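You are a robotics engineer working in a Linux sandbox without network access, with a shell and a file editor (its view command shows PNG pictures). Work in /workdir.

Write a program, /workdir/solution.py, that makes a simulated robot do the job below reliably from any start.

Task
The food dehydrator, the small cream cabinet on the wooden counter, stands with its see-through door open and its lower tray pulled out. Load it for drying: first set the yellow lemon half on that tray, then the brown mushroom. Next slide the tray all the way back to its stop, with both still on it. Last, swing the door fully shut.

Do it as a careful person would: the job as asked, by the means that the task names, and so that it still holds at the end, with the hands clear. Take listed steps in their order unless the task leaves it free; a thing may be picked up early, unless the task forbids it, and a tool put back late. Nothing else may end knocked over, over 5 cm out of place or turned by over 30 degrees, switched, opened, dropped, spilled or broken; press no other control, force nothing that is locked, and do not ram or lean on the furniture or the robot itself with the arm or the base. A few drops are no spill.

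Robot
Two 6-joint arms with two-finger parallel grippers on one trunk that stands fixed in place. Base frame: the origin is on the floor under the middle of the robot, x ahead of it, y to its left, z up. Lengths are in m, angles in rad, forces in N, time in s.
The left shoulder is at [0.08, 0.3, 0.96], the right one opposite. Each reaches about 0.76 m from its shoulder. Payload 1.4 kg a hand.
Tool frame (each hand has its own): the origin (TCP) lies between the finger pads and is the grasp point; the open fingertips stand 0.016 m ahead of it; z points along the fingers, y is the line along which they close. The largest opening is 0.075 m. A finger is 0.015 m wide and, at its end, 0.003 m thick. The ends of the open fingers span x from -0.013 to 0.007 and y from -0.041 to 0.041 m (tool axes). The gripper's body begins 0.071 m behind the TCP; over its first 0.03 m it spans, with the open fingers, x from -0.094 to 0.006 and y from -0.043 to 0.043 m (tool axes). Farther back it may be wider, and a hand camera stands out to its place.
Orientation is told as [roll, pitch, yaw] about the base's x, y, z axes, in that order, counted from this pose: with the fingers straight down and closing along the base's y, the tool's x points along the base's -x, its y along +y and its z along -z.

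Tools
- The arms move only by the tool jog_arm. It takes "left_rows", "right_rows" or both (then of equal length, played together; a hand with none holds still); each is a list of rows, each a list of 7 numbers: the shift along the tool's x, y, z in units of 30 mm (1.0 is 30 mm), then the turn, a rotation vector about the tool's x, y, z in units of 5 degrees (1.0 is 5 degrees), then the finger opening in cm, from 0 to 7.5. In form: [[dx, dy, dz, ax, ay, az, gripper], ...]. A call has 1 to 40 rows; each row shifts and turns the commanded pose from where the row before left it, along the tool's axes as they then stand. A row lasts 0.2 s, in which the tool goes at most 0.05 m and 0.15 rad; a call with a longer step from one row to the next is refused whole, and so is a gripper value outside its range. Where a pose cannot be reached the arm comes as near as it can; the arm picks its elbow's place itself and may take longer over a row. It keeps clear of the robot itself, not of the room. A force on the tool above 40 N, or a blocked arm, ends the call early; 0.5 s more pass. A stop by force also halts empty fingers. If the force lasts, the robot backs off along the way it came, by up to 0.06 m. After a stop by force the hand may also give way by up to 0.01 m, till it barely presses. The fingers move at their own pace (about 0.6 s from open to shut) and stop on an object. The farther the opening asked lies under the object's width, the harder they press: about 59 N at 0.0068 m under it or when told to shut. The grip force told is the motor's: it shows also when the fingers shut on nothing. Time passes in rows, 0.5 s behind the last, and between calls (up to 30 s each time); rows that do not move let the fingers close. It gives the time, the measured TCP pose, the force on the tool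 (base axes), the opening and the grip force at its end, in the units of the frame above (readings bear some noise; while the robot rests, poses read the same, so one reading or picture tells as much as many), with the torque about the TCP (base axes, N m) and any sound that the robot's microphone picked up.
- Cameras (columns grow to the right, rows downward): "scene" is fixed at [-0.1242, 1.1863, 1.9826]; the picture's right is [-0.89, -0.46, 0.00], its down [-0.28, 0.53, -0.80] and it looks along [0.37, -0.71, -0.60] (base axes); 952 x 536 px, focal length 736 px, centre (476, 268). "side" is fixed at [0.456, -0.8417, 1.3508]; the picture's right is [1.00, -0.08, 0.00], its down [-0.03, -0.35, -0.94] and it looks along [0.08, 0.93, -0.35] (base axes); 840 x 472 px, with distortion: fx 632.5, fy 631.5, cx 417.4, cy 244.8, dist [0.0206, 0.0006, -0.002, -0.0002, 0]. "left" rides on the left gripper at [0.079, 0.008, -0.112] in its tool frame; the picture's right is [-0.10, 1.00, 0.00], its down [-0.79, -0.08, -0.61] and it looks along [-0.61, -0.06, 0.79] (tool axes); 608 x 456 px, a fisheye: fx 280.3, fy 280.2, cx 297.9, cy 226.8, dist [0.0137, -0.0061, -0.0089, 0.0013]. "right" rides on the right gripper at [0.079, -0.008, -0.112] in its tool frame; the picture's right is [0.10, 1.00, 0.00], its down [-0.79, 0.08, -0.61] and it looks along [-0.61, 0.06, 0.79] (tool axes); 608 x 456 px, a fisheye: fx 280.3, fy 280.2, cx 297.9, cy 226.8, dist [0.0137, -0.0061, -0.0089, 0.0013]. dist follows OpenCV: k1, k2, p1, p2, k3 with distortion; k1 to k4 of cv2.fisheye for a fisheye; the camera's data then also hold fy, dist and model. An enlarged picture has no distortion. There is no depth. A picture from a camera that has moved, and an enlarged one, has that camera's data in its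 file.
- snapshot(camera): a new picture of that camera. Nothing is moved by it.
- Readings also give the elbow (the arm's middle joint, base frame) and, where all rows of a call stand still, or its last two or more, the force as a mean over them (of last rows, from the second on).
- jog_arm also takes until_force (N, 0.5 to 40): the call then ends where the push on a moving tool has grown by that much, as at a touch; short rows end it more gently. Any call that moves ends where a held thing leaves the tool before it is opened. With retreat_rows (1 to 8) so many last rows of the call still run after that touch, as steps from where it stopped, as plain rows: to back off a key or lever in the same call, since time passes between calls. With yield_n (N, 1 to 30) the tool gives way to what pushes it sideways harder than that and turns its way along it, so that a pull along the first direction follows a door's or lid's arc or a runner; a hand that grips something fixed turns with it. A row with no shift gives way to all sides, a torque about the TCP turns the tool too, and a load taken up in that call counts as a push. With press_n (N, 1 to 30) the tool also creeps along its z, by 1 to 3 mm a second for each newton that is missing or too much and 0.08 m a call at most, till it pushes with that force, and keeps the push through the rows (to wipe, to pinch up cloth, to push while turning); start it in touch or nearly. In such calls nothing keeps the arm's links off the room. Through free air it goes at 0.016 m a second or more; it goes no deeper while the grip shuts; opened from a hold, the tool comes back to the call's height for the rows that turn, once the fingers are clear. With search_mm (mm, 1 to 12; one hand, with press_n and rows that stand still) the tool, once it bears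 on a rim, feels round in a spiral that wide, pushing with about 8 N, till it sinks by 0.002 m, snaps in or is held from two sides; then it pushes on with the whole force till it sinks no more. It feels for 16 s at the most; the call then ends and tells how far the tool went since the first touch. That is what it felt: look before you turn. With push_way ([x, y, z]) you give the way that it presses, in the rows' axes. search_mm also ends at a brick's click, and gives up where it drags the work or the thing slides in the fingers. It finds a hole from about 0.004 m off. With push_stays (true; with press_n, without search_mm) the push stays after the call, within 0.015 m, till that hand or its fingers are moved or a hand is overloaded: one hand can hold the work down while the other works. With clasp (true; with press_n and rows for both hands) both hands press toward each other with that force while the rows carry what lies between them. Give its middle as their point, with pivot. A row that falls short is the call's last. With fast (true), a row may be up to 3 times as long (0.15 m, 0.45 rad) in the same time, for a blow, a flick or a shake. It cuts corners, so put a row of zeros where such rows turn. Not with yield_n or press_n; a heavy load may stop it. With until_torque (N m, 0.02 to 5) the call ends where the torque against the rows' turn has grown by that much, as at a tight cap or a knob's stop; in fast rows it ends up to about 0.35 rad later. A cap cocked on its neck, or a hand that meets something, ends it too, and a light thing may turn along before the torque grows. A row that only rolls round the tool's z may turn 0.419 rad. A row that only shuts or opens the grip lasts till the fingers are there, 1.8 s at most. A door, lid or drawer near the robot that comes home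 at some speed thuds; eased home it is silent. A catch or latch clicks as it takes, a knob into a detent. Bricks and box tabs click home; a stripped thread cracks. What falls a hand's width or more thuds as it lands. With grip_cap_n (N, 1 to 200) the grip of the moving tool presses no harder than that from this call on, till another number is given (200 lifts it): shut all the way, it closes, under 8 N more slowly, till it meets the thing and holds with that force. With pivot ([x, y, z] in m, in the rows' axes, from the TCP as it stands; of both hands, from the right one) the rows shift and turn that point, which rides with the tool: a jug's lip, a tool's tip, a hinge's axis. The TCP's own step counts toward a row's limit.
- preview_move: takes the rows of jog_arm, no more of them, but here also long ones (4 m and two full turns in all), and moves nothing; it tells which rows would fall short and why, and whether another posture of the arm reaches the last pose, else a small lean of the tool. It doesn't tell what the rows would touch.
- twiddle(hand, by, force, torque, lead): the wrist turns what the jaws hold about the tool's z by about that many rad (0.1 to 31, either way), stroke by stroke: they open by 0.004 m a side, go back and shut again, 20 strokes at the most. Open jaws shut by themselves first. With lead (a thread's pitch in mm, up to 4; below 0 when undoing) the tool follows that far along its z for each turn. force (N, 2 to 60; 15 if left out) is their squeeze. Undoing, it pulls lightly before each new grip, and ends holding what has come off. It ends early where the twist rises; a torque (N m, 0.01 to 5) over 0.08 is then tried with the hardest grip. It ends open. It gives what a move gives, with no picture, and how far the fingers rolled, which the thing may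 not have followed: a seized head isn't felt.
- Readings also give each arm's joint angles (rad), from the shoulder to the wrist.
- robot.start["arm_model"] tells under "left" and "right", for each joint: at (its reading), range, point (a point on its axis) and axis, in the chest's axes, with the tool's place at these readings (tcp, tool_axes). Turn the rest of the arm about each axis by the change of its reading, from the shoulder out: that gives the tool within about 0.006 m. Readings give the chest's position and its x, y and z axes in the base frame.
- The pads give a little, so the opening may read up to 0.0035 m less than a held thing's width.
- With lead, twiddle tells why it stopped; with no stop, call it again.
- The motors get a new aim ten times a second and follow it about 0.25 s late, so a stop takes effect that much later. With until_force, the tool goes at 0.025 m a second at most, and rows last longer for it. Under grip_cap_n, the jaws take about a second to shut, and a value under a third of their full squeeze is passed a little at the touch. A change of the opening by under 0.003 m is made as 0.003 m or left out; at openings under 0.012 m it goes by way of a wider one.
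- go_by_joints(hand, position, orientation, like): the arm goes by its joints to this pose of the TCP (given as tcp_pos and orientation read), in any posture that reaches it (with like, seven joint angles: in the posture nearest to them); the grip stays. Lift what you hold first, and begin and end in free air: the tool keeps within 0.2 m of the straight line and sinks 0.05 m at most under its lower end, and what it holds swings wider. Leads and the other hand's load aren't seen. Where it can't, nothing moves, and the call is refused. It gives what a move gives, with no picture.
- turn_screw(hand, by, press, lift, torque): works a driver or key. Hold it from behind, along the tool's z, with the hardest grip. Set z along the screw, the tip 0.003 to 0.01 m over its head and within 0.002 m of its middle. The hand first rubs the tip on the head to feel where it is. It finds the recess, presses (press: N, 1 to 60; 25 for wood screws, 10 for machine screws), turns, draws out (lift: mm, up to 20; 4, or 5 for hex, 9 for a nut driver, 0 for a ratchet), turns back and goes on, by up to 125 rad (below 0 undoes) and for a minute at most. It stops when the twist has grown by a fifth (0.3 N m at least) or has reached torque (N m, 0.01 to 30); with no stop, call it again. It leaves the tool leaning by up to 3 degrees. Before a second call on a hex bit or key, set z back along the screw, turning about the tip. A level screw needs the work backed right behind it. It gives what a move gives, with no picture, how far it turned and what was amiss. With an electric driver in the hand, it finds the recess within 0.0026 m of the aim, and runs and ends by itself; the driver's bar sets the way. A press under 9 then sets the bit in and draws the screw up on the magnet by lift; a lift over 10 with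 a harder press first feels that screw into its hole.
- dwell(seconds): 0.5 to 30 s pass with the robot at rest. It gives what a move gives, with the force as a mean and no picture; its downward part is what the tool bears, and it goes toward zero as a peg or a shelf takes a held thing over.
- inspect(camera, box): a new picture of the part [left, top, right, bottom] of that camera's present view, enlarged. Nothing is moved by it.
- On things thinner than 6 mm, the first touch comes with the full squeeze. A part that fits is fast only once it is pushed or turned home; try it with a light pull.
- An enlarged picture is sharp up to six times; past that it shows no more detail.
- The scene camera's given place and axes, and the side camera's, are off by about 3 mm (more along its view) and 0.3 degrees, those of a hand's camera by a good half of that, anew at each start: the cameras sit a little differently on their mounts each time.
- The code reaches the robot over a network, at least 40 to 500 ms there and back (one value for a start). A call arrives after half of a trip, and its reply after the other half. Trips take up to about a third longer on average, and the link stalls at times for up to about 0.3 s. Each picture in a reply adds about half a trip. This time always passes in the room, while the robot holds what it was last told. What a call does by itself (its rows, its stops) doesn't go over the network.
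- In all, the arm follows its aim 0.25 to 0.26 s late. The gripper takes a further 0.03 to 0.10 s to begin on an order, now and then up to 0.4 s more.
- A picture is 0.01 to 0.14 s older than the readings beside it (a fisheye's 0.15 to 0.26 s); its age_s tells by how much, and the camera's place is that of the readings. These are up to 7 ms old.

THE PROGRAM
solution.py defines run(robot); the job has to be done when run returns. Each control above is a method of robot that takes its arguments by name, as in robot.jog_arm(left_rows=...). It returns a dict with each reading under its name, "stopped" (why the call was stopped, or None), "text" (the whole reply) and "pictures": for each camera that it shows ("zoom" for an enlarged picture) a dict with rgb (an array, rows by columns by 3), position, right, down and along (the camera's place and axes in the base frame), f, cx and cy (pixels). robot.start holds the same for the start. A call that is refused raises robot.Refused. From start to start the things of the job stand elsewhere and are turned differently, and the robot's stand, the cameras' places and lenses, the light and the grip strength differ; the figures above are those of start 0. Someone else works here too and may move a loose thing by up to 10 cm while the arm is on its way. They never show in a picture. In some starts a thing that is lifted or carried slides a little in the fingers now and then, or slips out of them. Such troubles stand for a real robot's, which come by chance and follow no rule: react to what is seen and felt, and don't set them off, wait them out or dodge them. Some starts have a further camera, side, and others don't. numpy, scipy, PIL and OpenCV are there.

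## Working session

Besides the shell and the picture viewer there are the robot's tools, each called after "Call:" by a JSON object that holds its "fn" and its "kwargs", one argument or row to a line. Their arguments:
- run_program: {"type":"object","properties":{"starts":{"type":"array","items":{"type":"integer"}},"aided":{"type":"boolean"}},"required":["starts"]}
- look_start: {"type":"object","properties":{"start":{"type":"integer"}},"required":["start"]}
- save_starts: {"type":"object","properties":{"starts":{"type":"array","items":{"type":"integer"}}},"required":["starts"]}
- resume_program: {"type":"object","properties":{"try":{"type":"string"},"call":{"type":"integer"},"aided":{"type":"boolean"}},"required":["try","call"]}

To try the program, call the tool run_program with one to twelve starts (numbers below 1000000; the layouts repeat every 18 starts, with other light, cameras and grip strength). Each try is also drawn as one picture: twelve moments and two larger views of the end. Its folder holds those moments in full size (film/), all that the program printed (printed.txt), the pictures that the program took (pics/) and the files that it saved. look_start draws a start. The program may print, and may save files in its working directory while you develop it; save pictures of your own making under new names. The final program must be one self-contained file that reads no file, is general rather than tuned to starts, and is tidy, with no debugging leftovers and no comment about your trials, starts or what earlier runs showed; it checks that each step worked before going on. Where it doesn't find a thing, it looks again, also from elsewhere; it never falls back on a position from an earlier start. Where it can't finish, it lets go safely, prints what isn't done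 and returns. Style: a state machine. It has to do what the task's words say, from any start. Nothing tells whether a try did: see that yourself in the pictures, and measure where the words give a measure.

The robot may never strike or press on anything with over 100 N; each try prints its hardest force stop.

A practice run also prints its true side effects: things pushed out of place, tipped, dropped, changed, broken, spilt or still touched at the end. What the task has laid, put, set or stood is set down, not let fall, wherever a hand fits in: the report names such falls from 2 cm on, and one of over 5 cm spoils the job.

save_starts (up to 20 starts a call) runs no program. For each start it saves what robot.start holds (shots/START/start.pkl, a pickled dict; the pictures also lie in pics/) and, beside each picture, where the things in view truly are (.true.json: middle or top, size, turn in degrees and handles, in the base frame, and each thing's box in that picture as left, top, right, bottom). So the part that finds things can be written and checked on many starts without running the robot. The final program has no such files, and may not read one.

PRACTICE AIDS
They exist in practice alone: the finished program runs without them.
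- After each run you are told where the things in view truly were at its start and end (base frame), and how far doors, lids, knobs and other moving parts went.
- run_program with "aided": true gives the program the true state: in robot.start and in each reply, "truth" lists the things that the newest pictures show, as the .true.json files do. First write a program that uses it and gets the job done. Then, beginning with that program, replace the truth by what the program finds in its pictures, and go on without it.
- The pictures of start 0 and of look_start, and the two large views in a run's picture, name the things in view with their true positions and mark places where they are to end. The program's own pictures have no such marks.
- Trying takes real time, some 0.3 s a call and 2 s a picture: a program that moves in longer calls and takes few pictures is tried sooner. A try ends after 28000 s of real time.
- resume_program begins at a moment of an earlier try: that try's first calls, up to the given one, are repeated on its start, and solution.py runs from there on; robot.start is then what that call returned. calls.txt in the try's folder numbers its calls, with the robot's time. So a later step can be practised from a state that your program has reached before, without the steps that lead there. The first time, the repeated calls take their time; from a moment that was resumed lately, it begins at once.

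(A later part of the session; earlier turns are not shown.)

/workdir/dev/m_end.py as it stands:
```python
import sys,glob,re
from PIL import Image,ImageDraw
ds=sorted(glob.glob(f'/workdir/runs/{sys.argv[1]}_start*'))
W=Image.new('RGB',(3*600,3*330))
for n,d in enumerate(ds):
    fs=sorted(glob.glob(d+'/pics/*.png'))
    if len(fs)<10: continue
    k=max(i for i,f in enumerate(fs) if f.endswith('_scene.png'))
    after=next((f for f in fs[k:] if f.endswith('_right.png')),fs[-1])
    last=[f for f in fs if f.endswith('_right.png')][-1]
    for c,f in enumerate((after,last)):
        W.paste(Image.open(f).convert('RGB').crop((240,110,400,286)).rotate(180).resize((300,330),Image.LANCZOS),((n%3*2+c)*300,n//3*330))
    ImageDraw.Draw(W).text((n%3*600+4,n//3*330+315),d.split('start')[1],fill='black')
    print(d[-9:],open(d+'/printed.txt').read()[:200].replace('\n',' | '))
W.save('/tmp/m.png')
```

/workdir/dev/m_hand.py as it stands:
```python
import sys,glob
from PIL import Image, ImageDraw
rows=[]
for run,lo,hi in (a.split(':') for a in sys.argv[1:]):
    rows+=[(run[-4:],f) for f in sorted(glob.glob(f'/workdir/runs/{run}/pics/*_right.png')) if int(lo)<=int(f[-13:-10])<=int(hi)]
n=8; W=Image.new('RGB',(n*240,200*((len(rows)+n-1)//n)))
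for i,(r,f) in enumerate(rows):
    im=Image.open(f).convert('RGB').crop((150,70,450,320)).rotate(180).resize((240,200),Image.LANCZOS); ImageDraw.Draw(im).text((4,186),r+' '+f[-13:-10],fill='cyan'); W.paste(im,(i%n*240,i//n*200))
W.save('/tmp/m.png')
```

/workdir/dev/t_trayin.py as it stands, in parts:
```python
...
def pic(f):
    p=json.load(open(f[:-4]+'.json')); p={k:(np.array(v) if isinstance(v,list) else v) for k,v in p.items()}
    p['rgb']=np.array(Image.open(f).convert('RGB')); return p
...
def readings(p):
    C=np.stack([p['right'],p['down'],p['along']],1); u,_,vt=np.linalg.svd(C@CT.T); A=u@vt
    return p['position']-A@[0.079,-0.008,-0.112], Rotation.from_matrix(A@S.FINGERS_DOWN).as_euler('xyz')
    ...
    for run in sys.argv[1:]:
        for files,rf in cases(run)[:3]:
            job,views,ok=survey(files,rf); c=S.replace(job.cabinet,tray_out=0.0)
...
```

View /tmp/m.png

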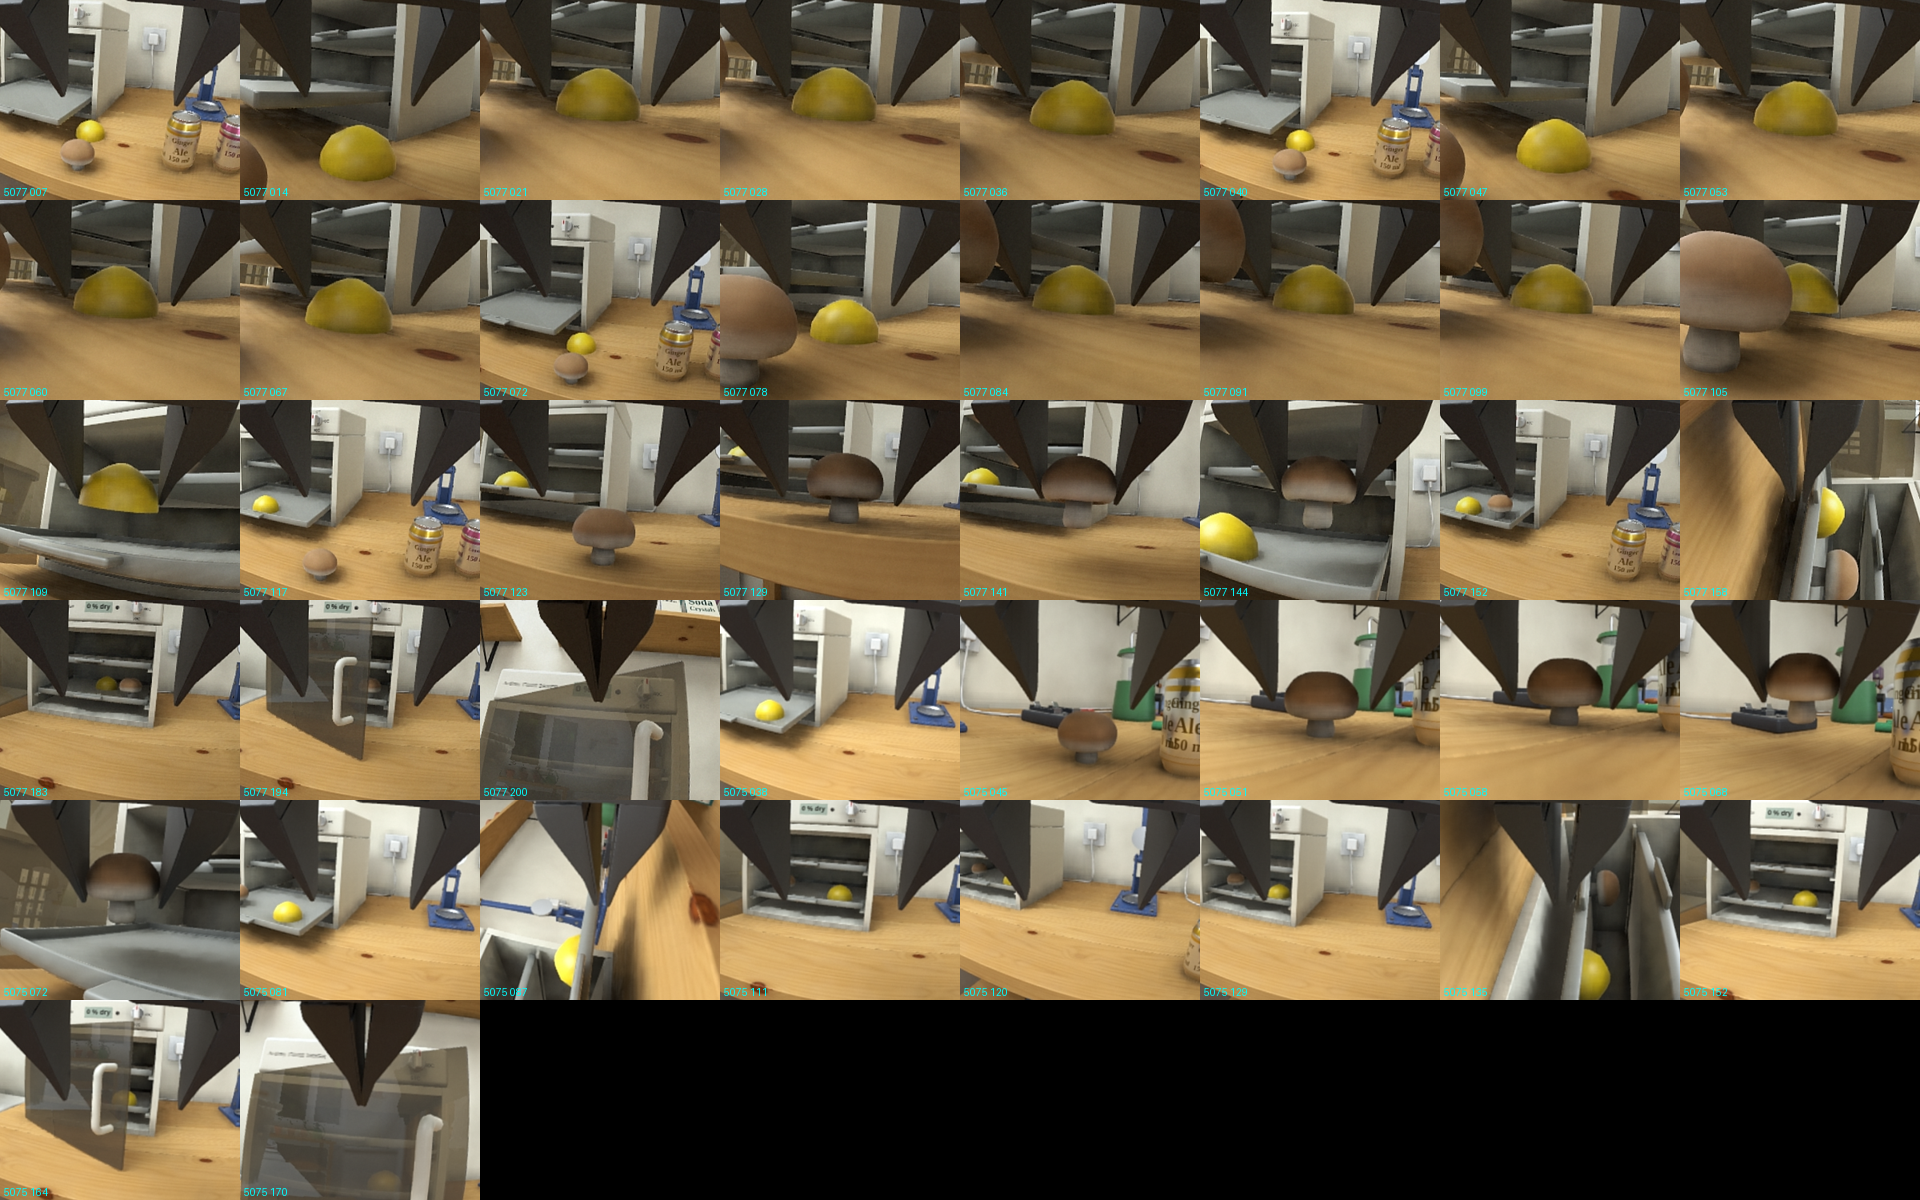

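Call:
{"fn": "run_program", "kwargs": {
  "starts": [5096,5097,5098,5099,5100,5101,5102,5103,5104]
}}

```text
start 5096: the program ran to its end; ended at 518 s after 240 calls; force stops 0; side effects: none; picture: runs/086_start5096/film.png
truly, at the start (base frame, m): lemon half middle [0.646, -0.318, 0.915], turned 23.0 degrees; lower dehydrator tray mesh top [0.69, 0.03, 0.943], turned -90.0 degrees; mushroom middle [0.523, -0.403, 0.922], turned 171.0 degrees; lower dehydrator tray middle [0.687, 0.03, 0.943], slid to 0.16 (shut 0.0, open 0.17); dehydrator door middle [0.576, 0.211, 1.0], turned to 108.0 degrees (shut 0.0, open 110.0); tumble dryer start button middle [0.501, 0.415, 0.76], slid to -0.0 (shut 0.0, open 0.002); empty ginger ale can middle [0.6, -0.475, 0.944], turned -90.0 degrees; tumble dryer power button middle [0.501, 0.52, 0.76], slid to -0.0 (shut 0.0, open 0.002); empty lemonade can middle [0.61, -0.56, 0.944], turned -90.0 degrees; tumble dryer program dial middle [0.493, 0.675, 0.776], turned to 0.0 degrees (shut 0.0, open 315.0)
truly, at the end (base frame, m): lower dehydrator tray middle [0.847, 0.03, 0.943], slid to 0.0 (shut 0.0, open 0.17); dehydrator door middle [0.715, 0.025, 1.0], turned to 0.0 degrees (shut 0.0, open 110.0); dehydrator dial middle [0.709, -0.06, 1.13], turned to 0.0 degrees (shut 0.0, open 180.0); tumble dryer start button middle [0.501, 0.415, 0.76], slid to -0.0 (shut 0.0, open 0.002); upper dehydrator tray middle [0.847, 0.03, 1.018], slid to 0.0 (shut 0.0, open 0.17); tumble dryer power button middle [0.501, 0.52, 0.76], slid to -0.0 (shut 0.0, open 0.002); food dehydrator middle [0.85, 0.03, 1.03], turned -90.0 degrees; empty ginger ale can middle [0.6, -0.475, 0.944], turned -90.0 degrees
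truly, parts that move: lower dehydrator tray slides from 0 (shut) to 170 (open) mm: 160 at the start, -0 to 160 on the way, 0 at the end; dehydrator door turns from 0 (shut) to 110 (open) degrees: 108 at the start, -0 to 108 on the way, 0 at the end; tumble dryer start button slides from 0 (shut) to 2 (open) mm: -0 at the start, -0 to -0 on the way, -0 at the end; tumble dryer power button slides from 0 (shut) to 2 (open) mm: -0 at the start, -0 to -0 on the way, -0 at the end; tumble dryer program dial turns from 0 (shut) to 315 (open) degrees: 0 at the start, 0 to 0 on the way, 0 at the end; dehydrator dial turns from 0 (shut) to 180 (open) degrees: 0 at the start, 0 to 0 on the way, 0 at the end; charger switch turns from -7 (shut) to 7 (open) degrees: -7 at the start, -7 to -7 on the way, -7 at the end; left charger contact slides from 0 (shut) to 7 (open) mm: -0 at the start, -0 to -0 on the way, -0 at the end

start 5097: the program ran to its end; ended at 305 s after 117 calls; force stops 0; side effects: none; picture: runs/086_start5097/film.png
truly, at the start (base frame, m): lemon half middle [0.551, -0.16, 0.915], turned -25.0 degrees; lower dehydrator tray mesh top [0.69, -0.02, 0.943], turned -90.0 degrees; mushroom middle [0.526, -0.287, 0.922], turned 159.0 degrees; lower dehydrator tray middle [0.687, -0.02, 0.943], slid to 0.16 (shut 0.0, open 0.17); dehydrator door middle [0.576, 0.161, 1.0], turned to 108.0 degrees (shut 0.0, open 110.0); tumble dryer start button middle [0.501, 0.365, 0.76], slid to -0.0 (shut 0.0, open 0.002); empty ginger ale can middle [0.6, -0.347, 0.944], turned -90.0 degrees; tumble dryer power button middle [0.501, 0.47, 0.76], slid to -0.0 (shut 0.0, open 0.002); empty lemonade can middle [0.61, -0.432, 0.944], turned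 -90.0 degrees; tumble dryer program dial middle [0.493, 0.625, 0.776], turned to 0.0 degrees (shut 0.0, open 315.0); rechargeable battery middle [0.68, -0.562, 0.907], turned -90.0 degrees; rechargeable battery middle [0.692, -0.602, 0.907], turned -81.0 degrees; dehydrator dial middle [0.709, -0.11, 1.13], turned to 0.0 degrees (shut 0.0, open 180.0); rechargeable battery middle [0.68, -0.642, 0.907], turned -72.0 degrees
truly, at the end (base frame, m): lower dehydrator tray middle [0.847, -0.02, 0.943], slid to 0.0 (shut 0.0, open 0.17); dehydrator door middle [0.714, -0.025, 1.0], turned to 0.0 degrees (shut 0.0, open 110.0); dehydrator dial middle [0.709, -0.11, 1.13], turned to 0.0 degrees (shut 0.0, open 180.0); empty ginger ale can middle [0.6, -0.347, 0.944], turned -90.0 degrees; empty lemonade can middle [0.61, -0.432, 0.944], turned -90.0 degrees; tumble dryer start button middle [0.501, 0.365, 0.76], slid to -0.0 (shut 0.0, open 0.002); upper dehydrator tray middle [0.847, -0.02, 1.018], slid to 0.0 (shut 0.0, open 0.17); tumble dryer power button middle [0.501, 0.47, 0.76], slid to -0.0 (shut 0.0, open 0.002); food dehydrator middle [0.85, -0.02, 1.03], turned -90.0 degrees
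truly, parts that move: lower dehydrator tray slides from 0 (shut) to 170 (open) mm: 160 at the start, -0 to 160 on the way, 0 at the end; dehydrator door turns from 0 (shut) to 110 (open) degrees: 108 at the start, 0 to 108 on the way, 0 at the end; tumble dryer start button slides from 0 (shut) to 2 (open) mm: -0 at the start, -0 to -0 on the way, -0 at the end; tumble dryer power button slides from 0 (shut) to 2 (open) mm: -0 at the start, -0 to -0 on the way, -0 at the end; tumble dryer program dial turns from 0 (shut) to 315 (open) degrees: 0 at the start, 0 to 0 on the way, 0 at the end; dehydrator dial turns from 0 (shut) to 180 (open) degrees: 0 at the start, 0 to 0 on the way, 0 at the end; upper dehydrator tray slides from 0 (shut) to 170 (open) mm: 0 at the start, 0 to 0 on the way, 0 at the end; clothes peg jaw turns from 0 (shut) to 14 (open) degrees: -0 at the start, -0 to -0 on the way, -0 at the end

start 5098: the program ran to its end; ended at 241 s after 119 calls; force stops 0; side effects: none; picture: runs/086_start5098/film.png
truly, at the start (base frame, m): lemon half middle [0.58, -0.27, 0.915], turned -115.0 degrees; lower dehydrator tray mesh top [0.69, 0.03, 0.943], turned -90.0 degrees; mushroom middle [0.684, -0.286, 0.922], turned -48.0 degrees; lower dehydrator tray middle [0.687, 0.03, 0.943], slid to 0.16 (shut 0.0, open 0.17); dehydrator door middle [0.576, 0.211, 1.0], turned to 108.0 degrees (shut 0.0, open 110.0); tumble dryer start button middle [0.501, 0.415, 0.76], slid to -0.0 (shut 0.0, open 0.002); empty ginger ale can middle [0.6, -0.47, 0.944], turned -90.0 degrees; tumble dryer power button middle [0.501, 0.52, 0.76], slid to -0.0 (shut 0.0, open 0.002); empty lemonade can middle [0.61, -0.555, 0.944], turned -90.0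 degrees; tumble dryer program dial middle [0.493, 0.675, 0.776], turned to 0.0 degrees (shut 0.0, open 315.0)
truly, at the end (base frame, m): lemon half middle [0.802, 0.043, 0.959], turned -87.0 degrees; lower dehydrator tray middle [0.847, 0.03, 0.943], slid to 0.0 (shut 0.0, open 0.17); dehydrator door middle [0.715, 0.025, 1.0], turned to 0.0 degrees (shut 0.0, open 110.0); dehydrator dial middle [0.709, -0.06, 1.13], turned to 0.0 degrees (shut 0.0, open 180.0); tumble dryer start button middle [0.501, 0.415, 0.76], slid to -0.0 (shut 0.0, open 0.002); upper dehydrator tray middle [0.847, 0.03, 1.018], slid to 0.0 (shut 0.0, open 0.17); empty ginger ale can middle [0.6, -0.47, 0.944], turned -90.0 degrees; tumble dryer power button middle [0.501, 0.52, 0.76], slid to -0.0 (shut 0.0, open 0.002); food dehydrator middle [0.85, 0.03, 1.03], turned -90.0 degrees
truly, parts that move: lower dehydrator tray slides from 0 (shut) to 170 (open) mm: 160 at the start, -0 to 160 on the way, 0 at the end; dehydrator door turns from 0 (shut) to 110 (open) degrees: 108 at the start, 0 to 108 on the way, 0 at the end; tumble dryer start button slides from 0 (shut) to 2 (open) mm: -0 at the start, -0 to -0 on the way, -0 at the end; tumble dryer power button slides from 0 (shut) to 2 (open) mm: -0 at the start, -0 to -0 on the way, -0 at the end; tumble dryer program dial turns from 0 (shut) to 315 (open) degrees: 0 at the start, 0 to 0 on the way, 0 at the end; dehydrator dial turns from 0 (shut) to 180 (open) degrees: 0 at the start, 0 to 0 on the way, 0 at the end; upper dehydrator tray slides from 0 (shut) to 170 (open) mm: 0 at the start, 0 to 0 on the way, 0 at the end; clothes peg jaw turns from 0 (shut) to 14 (open) degrees: -0 at the start, -0 to -0 on the way, -0 at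 the end

start 5099: the program ran to its end; ended at 262 s after 110 calls; force stops 0; side effects: none; picture: runs/086_start5099/film.png
truly, at the start (base frame, m): lemon half middle [0.616, -0.079, 0.915], turned 55.0 degrees; lower dehydrator tray mesh top [0.69, 0.13, 0.943], turned -90.0 degrees; mushroom middle [0.568, -0.248, 0.922], turned 50.0 degrees; lower dehydrator tray middle [0.687, 0.13, 0.943], slid to 0.16 (shut 0.0, open 0.17); dehydrator door middle [0.576, 0.311, 1.0], turned to 108.0 degrees (shut 0.0, open 110.0); empty ginger ale can middle [0.6, -0.335, 0.944], turned -90.0 degrees; empty lemonade can middle [0.61, -0.42, 0.944], turned -90.0 degrees; tumble dryer start button middle [0.501, 0.515, 0.76], slid to -0.0 (shut 0.0, open 0.002); rechargeable battery middle [0.68, -0.55, 0.907], turned -90.0 degrees; tumble dryer power button middle [0.501, 0.62, 0.76], slid to -0.0 (shut 0.0, open 0.002); rechargeable battery middle [0.692, -0.59, 0.907], turned -81.0 degrees; rechargeable battery middle [0.68, -0.63, 0.907], turned -72.0 degrees
truly, at the end (base frame, m): lower dehydrator tray middle [0.847, 0.13, 0.943], slid to 0.0 (shut 0.0, open 0.17); dehydrator door middle [0.715, 0.125, 1.0], turned to 0.0 degrees (shut 0.0, open 110.0); dehydrator dial middle [0.709, 0.04, 1.13], turned to 0.0 degrees (shut 0.0, open 180.0); tumble dryer start button middle [0.501, 0.515, 0.76], slid to -0.0 (shut 0.0, open 0.002); empty ginger ale can middle [0.6, -0.335, 0.944], turned -90.0 degrees; upper dehydrator tray middle [0.847, 0.13, 1.018], slid to 0.0 (shut 0.0, open 0.17); tumble dryer power button middle [0.501, 0.62, 0.76], slid to -0.0 (shut 0.0, open 0.002); food dehydrator middle [0.85, 0.13, 1.03], turned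 -90.0 degrees
truly, parts that move: lower dehydrator tray slides from 0 (shut) to 170 (open) mm: 160 at the start, -0 to 160 on the way, 0 at the end; dehydrator door turns from 0 (shut) to 110 (open) degrees: 108 at the start, 0 to 108 on the way, 0 at the end; tumble dryer start button slides from 0 (shut) to 2 (open) mm: -0 at the start, -0 to -0 on the way, -0 at the end; tumble dryer power button slides from 0 (shut) to 2 (open) mm: -0 at the start, -0 to -0 on the way, -0 at the end; dehydrator dial turns from 0 (shut) to 180 (open) degrees: 0 at the start, 0 to 0 on the way, 0 at the end; upper dehydrator tray slides from 0 (shut) to 170 (open) mm: 0 at the start, 0 to 0 on the way, 0 at the end; charger switch turns from -7 (shut) to 7 (open) degrees: -7 at the start, -7 to -7 on the way, -7 at the end; left charger contact slides from 0 (shut) to 7 (open) mm: -0 at the start, -0 to -0 on the way, -0 at the end

start 5100: the simulator could not run this start; take another

start 5101: the program ran to its end; ended at 264 s after 119 calls; force stops 0; side effects: none; picture: runs/086_start5101/film.png
truly, at the start (base frame, m): lemon half middle [0.628, -0.33, 0.915], turned 144.0 degrees; lower dehydrator tray mesh top [0.69, -0.07, 0.943], turned -90.0 degrees; mushroom middle [0.531, -0.491, 0.922], turned 59.0 degrees; lower dehydrator tray middle [0.687, -0.07, 0.943], slid to 0.16 (shut 0.0, open 0.17); dehydrator door middle [0.576, 0.111, 1.0], turned to 108.0 degrees (shut 0.0, open 110.0); tumble dryer start button middle [0.501, 0.315, 0.76], slid to -0.0 (shut 0.0, open 0.002); tumble dryer power button middle [0.501, 0.42, 0.76], slid to -0.0 (shut 0.0, open 0.002); tumble dryer program dial middle [0.493, 0.575, 0.776],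 turned to 0.0 degrees (shut 0.0, open 315.0); empty ginger ale can middle [0.6, -0.6, 0.944], turned -90.0 degrees; dehydrator dial middle [0.709, -0.16, 1.13], turned to 0.0 degrees (shut 0.0, open 180.0); empty lemonade can middle [0.61, -0.685, 0.944], turned -90.0 degrees
truly, at the end (base frame, m): lower dehydrator tray middle [0.847, -0.07, 0.943], slid to 0.0 (shut 0.0, open 0.17); dehydrator door middle [0.714, -0.075, 1.0], turned to 0.0 degrees (shut 0.0, open 110.0); dehydrator dial middle [0.709, -0.16, 1.13], turned to 0.0 degrees (shut 0.0, open 180.0); tumble dryer start button middle [0.501, 0.315, 0.76], slid to -0.0 (shut 0.0, open 0.002); upper dehydrator tray middle [0.847, -0.07, 1.018], slid to 0.0 (shut 0.0, open 0.17); tumble dryer power button middle [0.501, 0.42, 0.76], slid to -0.0 (shut 0.0, open 0.002); food dehydrator middle [0.85, -0.07, 1.03], turned -90.0 degrees
truly, parts that move: lower dehydrator tray slides from 0 (shut) to 170 (open) mm: 160 at the start, -0 to 160 on the way, 0 at the end; dehydrator door turns from 0 (shut) to 110 (open) degrees: 108 at the start, 0 to 108 on the way, 0 at the end; tumble dryer start button slides from 0 (shut) to 2 (open) mm: -0 at the start, -0 to -0 on the way, -0 at the end; tumble dryer power button slides from 0 (shut) to 2 (open) mm: -0 at the start, -0 to -0 on the way, -0 at the end; tumble dryer program dial turns from 0 (shut) to 315 (open) degrees: 0 at the start, 0 to 0 on the way, 0 at the end; dehydrator dial turns from 0 (shut) to 180 (open) degrees: 0 at the start, 0 to 0 on the way, 0 at the end; upper dehydrator tray slides from 0 (shut) to 170 (open) mm: 0 at the start, 0 to 0 on the way, 0 at the end; clothes peg jaw turns from 0 (shut) to 14 (open) degrees: -0 at the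 start, -0 to -0 on the way, -0 at the end

start 5102: the program ran to its end; ended at 304 s after 130 calls; force stops 0; side effects: none; picture: runs/086_start5102/film.png
truly, at the start (base frame, m): lemon half middle [0.58, -0.085, 0.915], turned -12.0 degrees; lower dehydrator tray mesh top [0.69, -0.02, 0.943], turned -90.0 degrees; mushroom middle [0.531, -0.296, 0.922], turned -106.0 degrees; lower dehydrator tray middle [0.687, -0.02, 0.943], slid to 0.16 (shut 0.0, open 0.17); dehydrator door middle [0.576, 0.161, 1.0], turned to 108.0 degrees (shut 0.0, open 110.0); tumble dryer start button middle [0.501, 0.365, 0.76], slid to -0.0 (shut 0.0, open 0.002); empty ginger ale can middle [0.545, -0.385, 0.944], turned -90.0 degrees; tumble dryer power button middle [0.501, 0.47, 0.76], slid to -0.0 (shut 0.0, open 0.002); empty lemonade can middle [0.555, -0.47, 0.944], turned -90.0 degrees; tumble dryer program dial middle [0.493, 0.625, 0.776], turned to 0.0 degrees (shut 0.0, open 315.0); rechargeable battery middle [0.625, -0.6, 0.907], turned -90.0 degrees; rechargeable battery middle [0.637, -0.64, 0.907], turned -81.0 degrees; dehydrator dial middle [0.709, -0.11, 1.13], turned to 0.0 degrees (shut 0.0, open 180.0); rechargeable battery middle [0.625, -0.68, 0.907], turned -72.0 degrees
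truly, at the end (base frame, m): lower dehydrator tray middle [0.847, -0.02, 0.943], slid to 0.0 (shut 0.0, open 0.17); dehydrator door middle [0.714, -0.025, 1.0], turned to 0.0 degrees (shut 0.0, open 110.0); empty ginger ale can middle [0.545, -0.385, 0.944], turned -90.0 degrees; dehydrator dial middle [0.709, -0.11, 1.13], turned to 0.0 degrees (shut 0.0, open 180.0); empty lemonade can middle [0.555, -0.47, 0.944], turned -90.0 degrees; tumble dryer start button middle [0.501, 0.365, 0.76], slid to -0.0 (shut 0.0, open 0.002); upper dehydrator tray middle [0.847, -0.02, 1.018], slid to 0.0 (shut 0.0, open 0.17); tumble dryer power button middle [0.501, 0.47, 0.76], slid to -0.0 (shut 0.0, open 0.002); food dehydrator middle [0.85, -0.02, 1.03], turned -90.0 degrees
truly, parts that move: lower dehydrator tray slides from 0 (shut) to 170 (open) mm: 160 at the start, -0 to 160 on the way, 0 at the end; dehydrator door turns from 0 (shut) to 110 (open) degrees: 108 at the start, 0 to 108 on the way, 0 at the end; tumble dryer start button slides from 0 (shut) to 2 (open) mm: -0 at the start, -0 to -0 on the way, -0 at the end; tumble dryer power button slides from 0 (shut) to 2 (open) mm: -0 at the start, -0 to -0 on the way, -0 at the end; tumble dryer program dial turns from 0 (shut) to 315 (open) degrees: 0 at the start, 0 to 0 on the way, 0 at the end; dehydrator dial turns from 0 (shut) to 180 (open) degrees: 0 at the start, 0 to 0 on the way, 0 at the end; upper dehydrator tray slides from 0 (shut) to 170 (open) mm: 0 at the start, 0 to 0 on the way, 0 at the end; clothes peg jaw turns from 0 (shut) to 14 (open) degrees: -0 at the start, -0 to -0 on the way, -0 at the end

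start 5103: the program ran to its end; ended at 240 s after 112 calls; force stops 0; side effects: none; picture: runs/086_start5103/film.png
truly, at the start (base frame, m): lemon half middle [0.624, -0.323, 0.915], turned 114.0 degrees; lower dehydrator tray mesh top [0.64, 0.08, 0.943], turned -90.0 degrees; mushroom middle [0.478, -0.344, 0.922], turned 34.0 degrees; lower dehydrator tray middle [0.637, 0.08, 0.943], slid to 0.16 (shut 0.0, open 0.17); dehydrator door middle [0.526, 0.261, 1.0], turned to 108.0 degrees (shut 0.0, open 110.0); empty ginger ale can middle [0.55, -0.428, 0.944], turned -90.0 degrees; tumble dryer start button middle [0.451, 0.465, 0.76], slid to -0.0 (shut 0.0, open 0.002); empty lemonade can middle [0.56, -0.513, 0.944], turned -90.0 degrees; tumble dryer power button middle [0.451, 0.57, 0.76], slid to -0.0 (shut 0.0, open 0.002)
truly, at the end (base frame, m): lower dehydrator tray middle [0.797, 0.08, 0.943], slid to 0.0 (shut 0.0, open 0.17); dehydrator door middle [0.664, 0.075, 1.0], turned to 0.0 degrees (shut 0.0, open 110.0); dehydrator dial middle [0.659, -0.01, 1.13], turned to 0.0 degrees (shut 0.0, open 180.0); tumble dryer start button middle [0.451, 0.465, 0.76], slid to -0.0 (shut 0.0, open 0.002); upper dehydrator tray middle [0.797, 0.08, 1.018], slid to 0.0 (shut 0.0, open 0.17); tumble dryer power button middle [0.451, 0.57, 0.76], slid to -0.0 (shut 0.0, open 0.002); empty ginger ale can middle [0.55, -0.428, 0.944], turned -90.0 degrees; food dehydrator middle [0.8, 0.08, 1.03], turned -90.0 degrees
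truly, parts that move: lower dehydrator tray slides from 0 (shut) to 170 (open) mm: 160 at the start, 0 to 160 on the way, 0 at the end; dehydrator door turns from 0 (shut) to 110 (open) degrees: 108 at the start, 0 to 108 on the way, 0 at the end; tumble dryer start button slides from 0 (shut) to 2 (open) mm: -0 at the start, -0 to -0 on the way, -0 at the end; tumble dryer power button slides from 0 (shut) to 2 (open) mm: -0 at the start, -0 to -0 on the way, -0 at the end; dehydrator dial turns from 0 (shut) to 180 (open) degrees: 0 at the start, 0 to 0 on the way, 0 at the end; charger switch turns from -7 (shut) to 7 (open) degrees: -7 at the start, -7 to -7 on the way, -7 at the end; left charger contact slides from 0 (shut) to 7 (open) mm: -0 at the start, -0 to -0 on the way, -0 at the end; right charger contact slides from 0 (shut) to 7 (open) mm: -0 at the start, -0 to -0 on the way, -0 at the end

start 5104: the program ran to its end; ended at 289 s after 112 calls; force stops 0; side effects: none; picture: runs/086_start5104/film.png
truly, at the start (base frame, m): lemon half middle [0.527, -0.264, 0.915], turned -121.0 degrees; lower dehydrator tray mesh top [0.64, 0.03, 0.943], turned -90.0 degrees; mushroom middle [0.629, -0.352, 0.922], turned 41.0 degrees; lower dehydrator tray middle [0.637, 0.03, 0.943], slid to 0.16 (shut 0.0, open 0.17); dehydrator door middle [0.526, 0.211, 1.0], turned to 108.0 degrees (shut 0.0, open 110.0); tumble dryer start button middle [0.451, 0.415, 0.76], slid to -0.0 (shut 0.0, open 0.002); empty ginger ale can middle [0.55, -0.454, 0.944], turned -90.0 degrees; tumble dryer power button middle [0.451, 0.52, 0.76], slid to -0.0 (shut 0.0, open 0.002); empty lemonade can middle [0.56, -0.539, 0.944], turned -90.0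 degrees; tumble dryer program dial middle [0.443, 0.675, 0.776], turned to 0.0 degrees (shut 0.0, open 315.0); upper dehydrator tray middle [0.797, 0.03, 1.018], slid to 0.0 (shut 0.0, open 0.17); dehydrator dial middle [0.659, -0.06, 1.13], turned to 0.0 degrees (shut 0.0, open 180.0); rechargeable battery middle [0.63, -0.669, 0.907], turned -90.0 degrees; face cloth middle [0.752, 0.673, 0.857], its own corners [[0.653, 0.571, 0.856], [0.847, 0.573, 0.858], [0.847, 0.767, 0.857], [0.653, 0.767, 0.857]], 100% lying open
truly, at the end (base frame, m): lower dehydrator tray middle [0.797, 0.03, 0.943], slid to 0.0 (shut 0.0, open 0.17); dehydrator door middle [0.665, 0.025, 1.0], turned to 0.0 degrees (shut 0.0, open 110.0); dehydrator dial middle [0.659, -0.06, 1.13], turned to 0.0 degrees (shut 0.0, open 180.0); tumble dryer start button middle [0.451, 0.415, 0.76], slid to -0.0 (shut 0.0, open 0.002); empty ginger ale can middle [0.55, -0.454, 0.944], turned -90.0 degrees; upper dehydrator tray middle [0.797, 0.03, 1.018], slid to 0.0 (shut 0.0, open 0.17); tumble dryer power button middle [0.451, 0.52, 0.76], slid to -0.0 (shut 0.0, open 0.002); food dehydrator middle [0.8, 0.03, 1.03], turned -90.0 degrees
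truly, parts that move: lower dehydrator tray slides from 0 (shut) to 170 (open) mm: 160 at the start, -0 to 160 on the way, 0 at the end; dehydrator door turns from 0 (shut) to 110 (open) degrees: 108 at the start, 0 to 108 on the way, 0 at the end; tumble dryer start button slides from 0 (shut) to 2 (open) mm: -0 at the start, -0 to -0 on the way, -0 at the end; tumble dryer power button slides from 0 (shut) to 2 (open) mm: -0 at the start, -0 to -0 on the way, -0 at the end; tumble dryer program dial turns from 0 (shut) to 315 (open) degrees: 0 at the start, 0 to 0 on the way, 0 at the end; upper dehydrator tray slides from 0 (shut) to 170 (open) mm: 0 at the start, 0 to 0 on the way, 0 at the end; dehydrator dial turns from 0 (shut) to 180 (open) degrees: 0 at the start, 0 to 0 on the way, 0 at the end; clothes peg jaw turns from 0 (shut) to 14 (open) degrees: -0 at the start, -0 to -0 on the way, -0 at the end
```

```bash
cd /workdir/dev; ls ../runs | grep ^086; python3 m_end.py 086; cp /tmp/m.png /tmp/m2.png; python3 m_hand.py 086_start5096:5:230; ls ../runs/086_start5100 2>/dev/null; wc -l ../runs/086_start5100/calls.txt
```

```text
086_start5096
086_start5097
086_start5098
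086_start5099
086_start5101
086_start5102
086_start5103
086_start5104
start5096 
start5097 
start5098 
start5099 
start5101 
start5102 
start5103 
start5104 wc: ../runs/086_start5100/calls.txt: No such file or directory
```

View /tmp/m2.png

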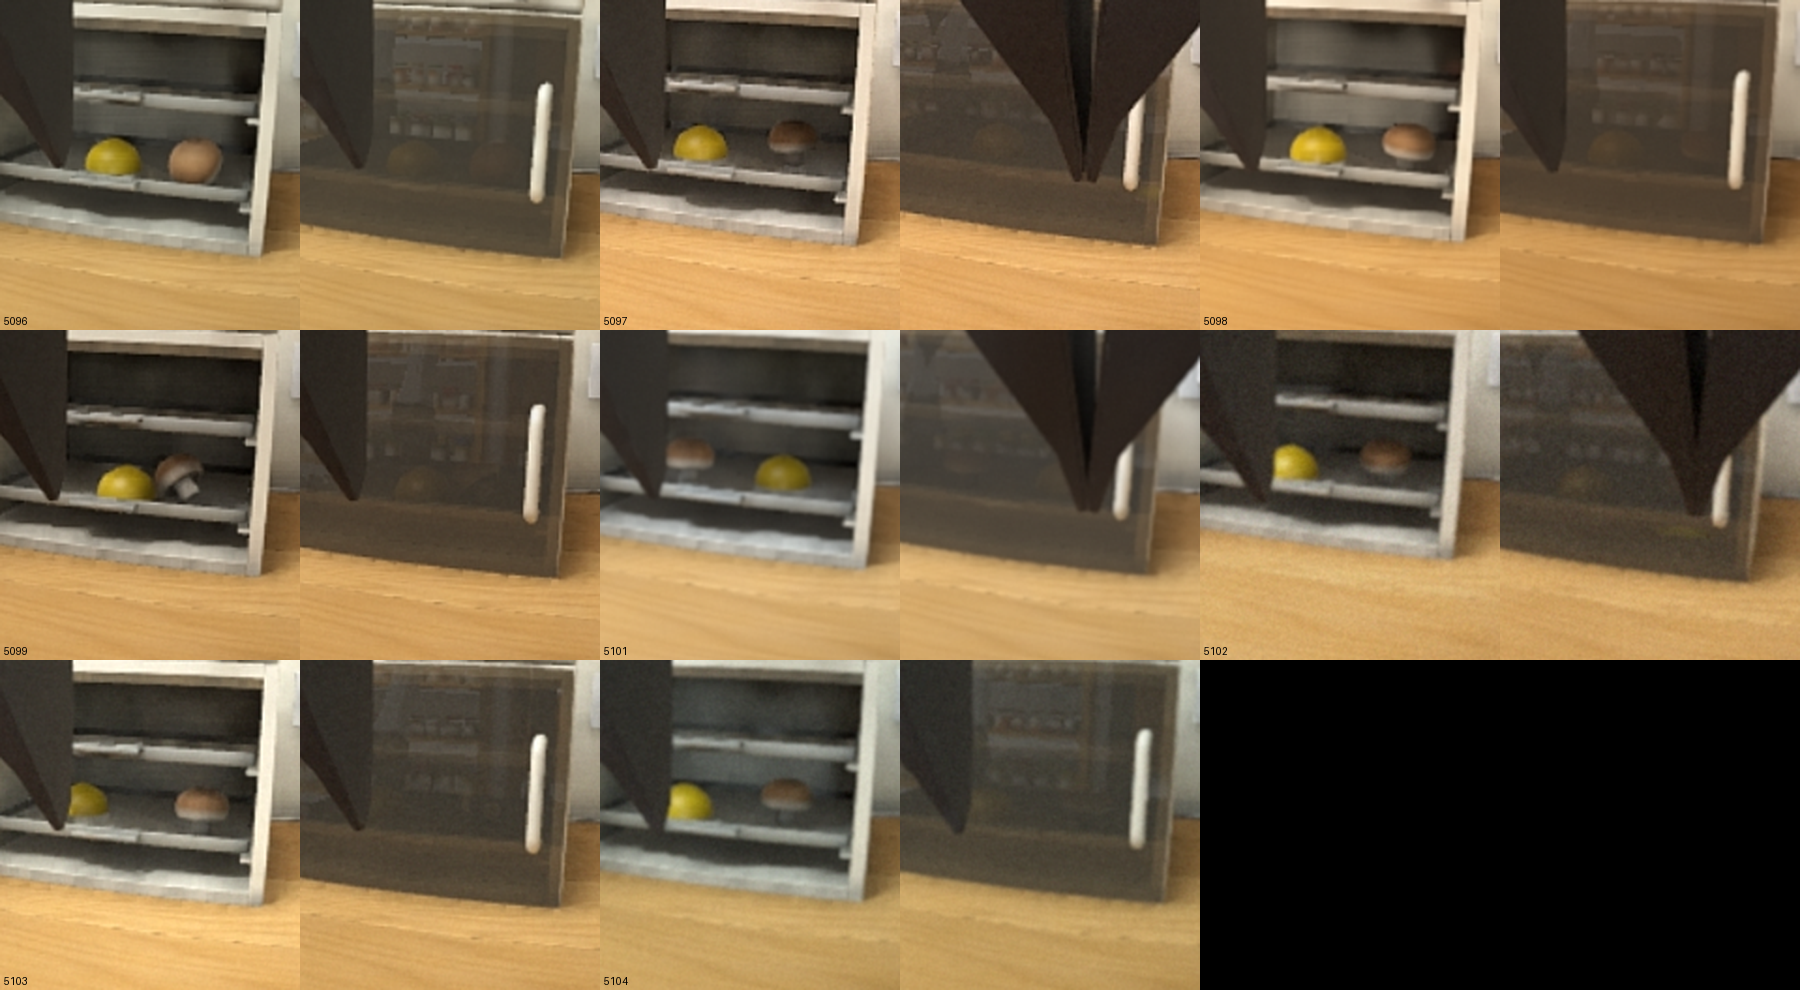

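View /tmp/m.png

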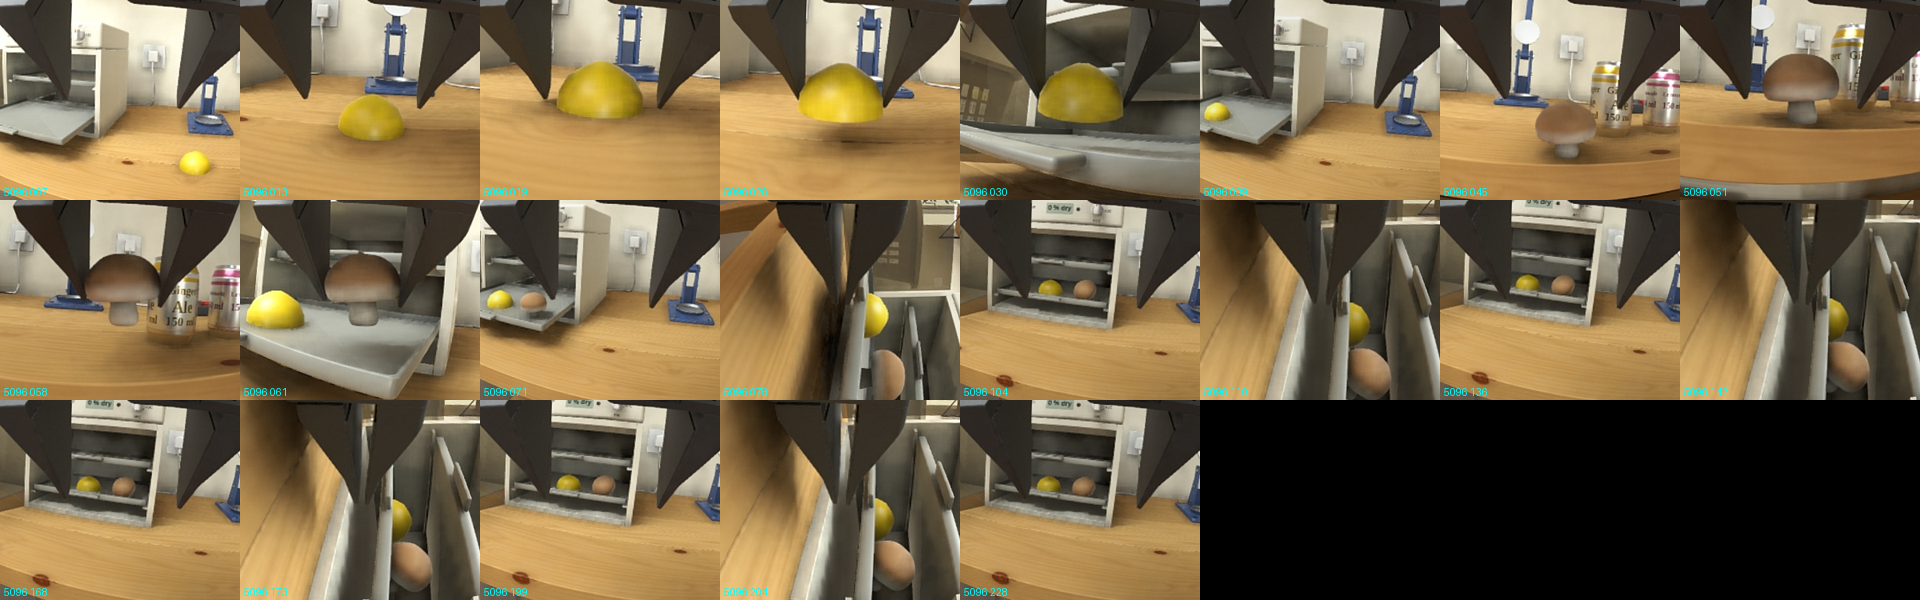

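```bash
cd /workdir/dev; export OMP_NUM_THREADS=1; sed -i 's/cases(run)\[:3\]/cases(run)[:5]/' t_trayin.py; python3 t_trayin.py 086_start5096; n=$(grep -n "^def outline_score" ../solution.py | cut -d: -f1); sed -n "${n},$((n+45))p" ../solution.py; n=$(grep -n "^def plan_push" ../solution.py | cut -d: -f1); sed -n "$((n-9)),$((n+17))p" ../solution.py; python3 - <<'E'
import sys; sys.path.insert(0,'/workdir/dev')
from t_trayin import *
for n in (78,110,142,173,204):
    p=pic(f'/workdir/runs/086_start5096/pics/{n:03d}_right.png'); t,o=readings(p); print(n,t.round(4),np.degrees(o).round(0))
E
awk '$1>=68 && $1<=125' ../runs/086_start5096/calls.txt | awk '{printf "%s:%s:%s ",$1,$2,substr($4,1,3)}'
```

```text
        -4  -2   0   2   4   6   8  10  12  14  16  18  20  22  24  26  28  30  32  34  36  38
086_start5096 104 True [0.713  0.0247 0.8997] 0.7 est 6
        49  50  52  53  54  55  56  55  56  56  55  55  56  55  57  59  60  63  64  65  66  66
        16  25  31  44  60  66  49  41  32  20  17  14  16  15  25  32  31  24  23  21  20  18
        16  20  34  43  43  51  50  41  30  20  22  22  24  24  29  30  27  25  21  26  20  22
086_start5096 136 True [0.713  0.0251 0.8997] 0.6 est 4
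        61  61  59  57  56  55  52  49  47  45  43  41  42  40  40  41  40  41  40  42  42  42
        18  31  41  58  65  58  43  36  24  16  15  13  18  22  28  30  27  24  23  21  19  18
        20  28  42  45  48  54  44  36  25  17  21  23  25  27  31  29  26  22  20  26  21  20
086_start5096 168 True [0.713  0.0253 0.8997] 0.6 est 4
        64  63  61  59  57  56  51  50  48  45  43  40  39  38  38  38  39  39  41  41  40  41
        19  31  43  59  64  58  43  35  23  17  16  14  16  25  31  32  30  24  23  21  19  19
        20  29  42  44  48  53  44  35  24  16  21  23  25  28  32  30  26  22  19  24  21  19
086_start5096 199 True [0.7133 0.0253 0.8997] 0.6 est 4
        64  64  64  64  63  62  60  58  55  53  51  49  47  45  44  43  42  41  40  41  40  41
        19  33  43  60  64  58  42  34  23  17  16  15  16  24  30  31  29  24  22  20  19  18
        20  29  42  44  51  55  43  34  25  19  23  24  25  28  32  30  25  21  19  25  22  20
086_start5096 228 True [0.713  0.025  0.8997] 0.7 est 4
        45  46  49  50  51  52  53  52  53  54  53  53  51  52  53  52  54  55  55  55  57  59
        21  35  50  62  62  53  39  30  18  16  15  15  19  27  30  31  26  24  23  21  20  19
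        25  36  44  46  54  49  38  29  19  16  21  23  27  32  31  29  21  19  18  24  20  19
def outline_score(views, boxes, solids, keep, decoys=()):
    """How well those points of the boxes' outlines that `keep` picks lie on edges in the pictures.

    Points seen in line with a decoy tell nothing, as its edges would pass for theirs.
    """
    scores = []
    for view in views:
        parts = [box_edges(box, view.eye, spacing, True) for box, spacing in zip(boxes, (0.012, 0.005))]
        points, tangents = (np.vstack(column) for column in zip(*parts))
        points, tangents = points[keep(points)], tangents[keep(points)]
        uv, normal = image_normals(view, points, tangents)
        hidden = [solid.hides(view.eye, points) for solid in solids]
        in_line = [decoy.hides(view.eye, 2 * points - view.eye) for decoy in decoys]
        seen = view.shows(uv) & ~np.any(hidden + in_line, 0)
        scores.append(np.where(seen, view.edge_score(uv, normal, 2), 0.25).mean())
    return np.mean(scores)


def door_score(views, cabinet):
    """How well the door's rim and handle fit the pictures."""
    pane, handle = cabinet.door()
    bar = replace(handle, high=(handle.low[0] + 0.01, *handle.high[1:]))
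    return outline_score(views, [pane, bar], cabinet.shell() + cabinet.tray(), lambda p: pane.local(p)[:, 1] < -0.04)


def tray_score(views, cabinet):
    """How well the lower tray's front rim and tab fit the pictures."""
    sill = cabinet.box((-0.006, -CABINET_HALF_WIDTH, 0), (0.006, CABINET_HALF_WIDTH, CABINET_WALL))
    return outline_score(views, cabinet.tray(), cabinet.shell() + cabinet.tray(upper=True),
                         lambda p: cabinet.local(p)[:, 0] < cabinet.tray_front + 0.001, [sill])


def find_door(views, cabinet, angles, bias=0.0):
    """The cabinet with its door at the likeliest of these angles; `bias` favours the wider ones."""
    options = [replace(cabinet, door_angle=angle) for angle in angles]
    return max(options, key=lambda option: door_score(views, option) + bias * option.door_angle)


def find_tray(views, cabinet):
    """The cabinet with its lower tray at the likeliest place along its runners; near its last one, in doubt."""
    options = [replace(cabinet, tray_out=travel) for travel in np.arange(-0.004, TRAY_TRAVEL, 0.002)]
    return max(options, key=lambda option: (tray_score(views, option)
                                            - 0.08 * (abs(option.tray_out - cabinet.tray_out) > 0.02)))


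# ------------------------------------------------------------------ finding loose things

def touch_pose(point, inward, axes, opening):
    """The pose in which the fingertips meet, about this point, an upright face that is pushed `inward`."""
    corners = tip_corners(opening) @ np.swapaxes(axes, -1, -2)
    middle = corners.mean(-2)
    lead = np.sum((corners - middle[..., None, :]) * inward[..., None, :], -1).max(-1, keepdims=True)
    return point - middle - lead * inward, axes


def plan_push(arm, cabinet, solids):
    """The pose that ends the push on the tray's front rim.

    One fingertip stands over the other, so that one of them meets the thin rim flat on. The wrist
    is as nearly behind them as can be, or it would give way.
    """
    side, tilt, roll, yaw = combinations([-0.095, -0.075, -0.06, 0.06, 0.075], np.radians([70, 74, 78, 82]),
                                         np.radians([-90, 90]), np.radians(np.arange(-20, 41, 5)))
    rim = cabinet.point([TRAY_HOME, 0, (TRAY_BOTTOM + TRAY_RIM) / 2]) + side[:, None] * cabinet.axes[:, 1]
    inward = cabinet.axes[:, 0]
    tcp, axes = touch_pose(rim, inward, tool_axes(cabinet.yaw + yaw, tilt, roll), PUSH_OPENING)
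    line, along = stroke(tcp + 0.005 * inward, axes, -(cabinet.tray_out + RUN_UP) * inward, 12)
    gap = clearance(arm, line, along, PUSH_OPENING, solids).min(0)
    lever = np.linalg.norm(np.cross(axes @ WRIST_IN_TOOL, inward), axis=-1)
    k = np.argmax(merit(gap + 0.006, spare_reach(arm, line, along).min(0)) - 0.2 * lever - 0.03 * np.abs(side))
    return tcp[k], axes[k]


78 [ 0.5345 -0.0376  0.9316] [-79.   2. 104.]
110 [ 0.6823 -0.0259  0.9279] [-79.  -0. 103.]
142 [ 0.6837 -0.0335  0.9275] [-80.   0. 103.]
173 [ 0.682  -0.0354  0.926 ] [-79.   0. 103.]
204 [ 0.6831 -0.0365  0.9236] [-79.   1. 103.]
68:155.6:jog 69:157.8:jog 70:159.6:jog 71:161.4:jog 72:163.2:jog 73:165.1:jog 74:166.8:jog 75:168.7:jog 76:170.9:jog 77:177.7:jog 78:177.8:sna 79:178.0:sna 80:178.2:ins 81:178.3:ins 82:178.7:sna 83:179.2:ins 84:179.4:ins 85:184.7:jog 86:191.1:jog 87:191.2:sna 88:193.2:jog 89:194.6:jog 90:201.8:jog 91:202.8:jog 92:205.0:jog 93:207.2:jog 94:209.4:jog 95:211.7:jog 96:213.9:jog 97:216.1:jog 98:218.3:jog 99:220.5:jog 100:222.7:jog 101:224.9:jog 102:227.1:jog 103:228.9:jog 104:230.3:jog 105:237.1:jog 106:237.2:sna 107:237.3:sna 108:237.5:ins 109:237.7:ins 110:238.2:sna 111:238.7:ins 112:238.8:ins 113:244.4:jog 114:250.5:jog 115:250.6:sna 116:252.7:jog 117:254.1:jog 118:259.7:jog 119:260.7:jog 120:262.9:jog 121:265.1:jog 122:267.3:jog 123:269.5:jog 124:271.7:jog 125:273.9:jog 
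```

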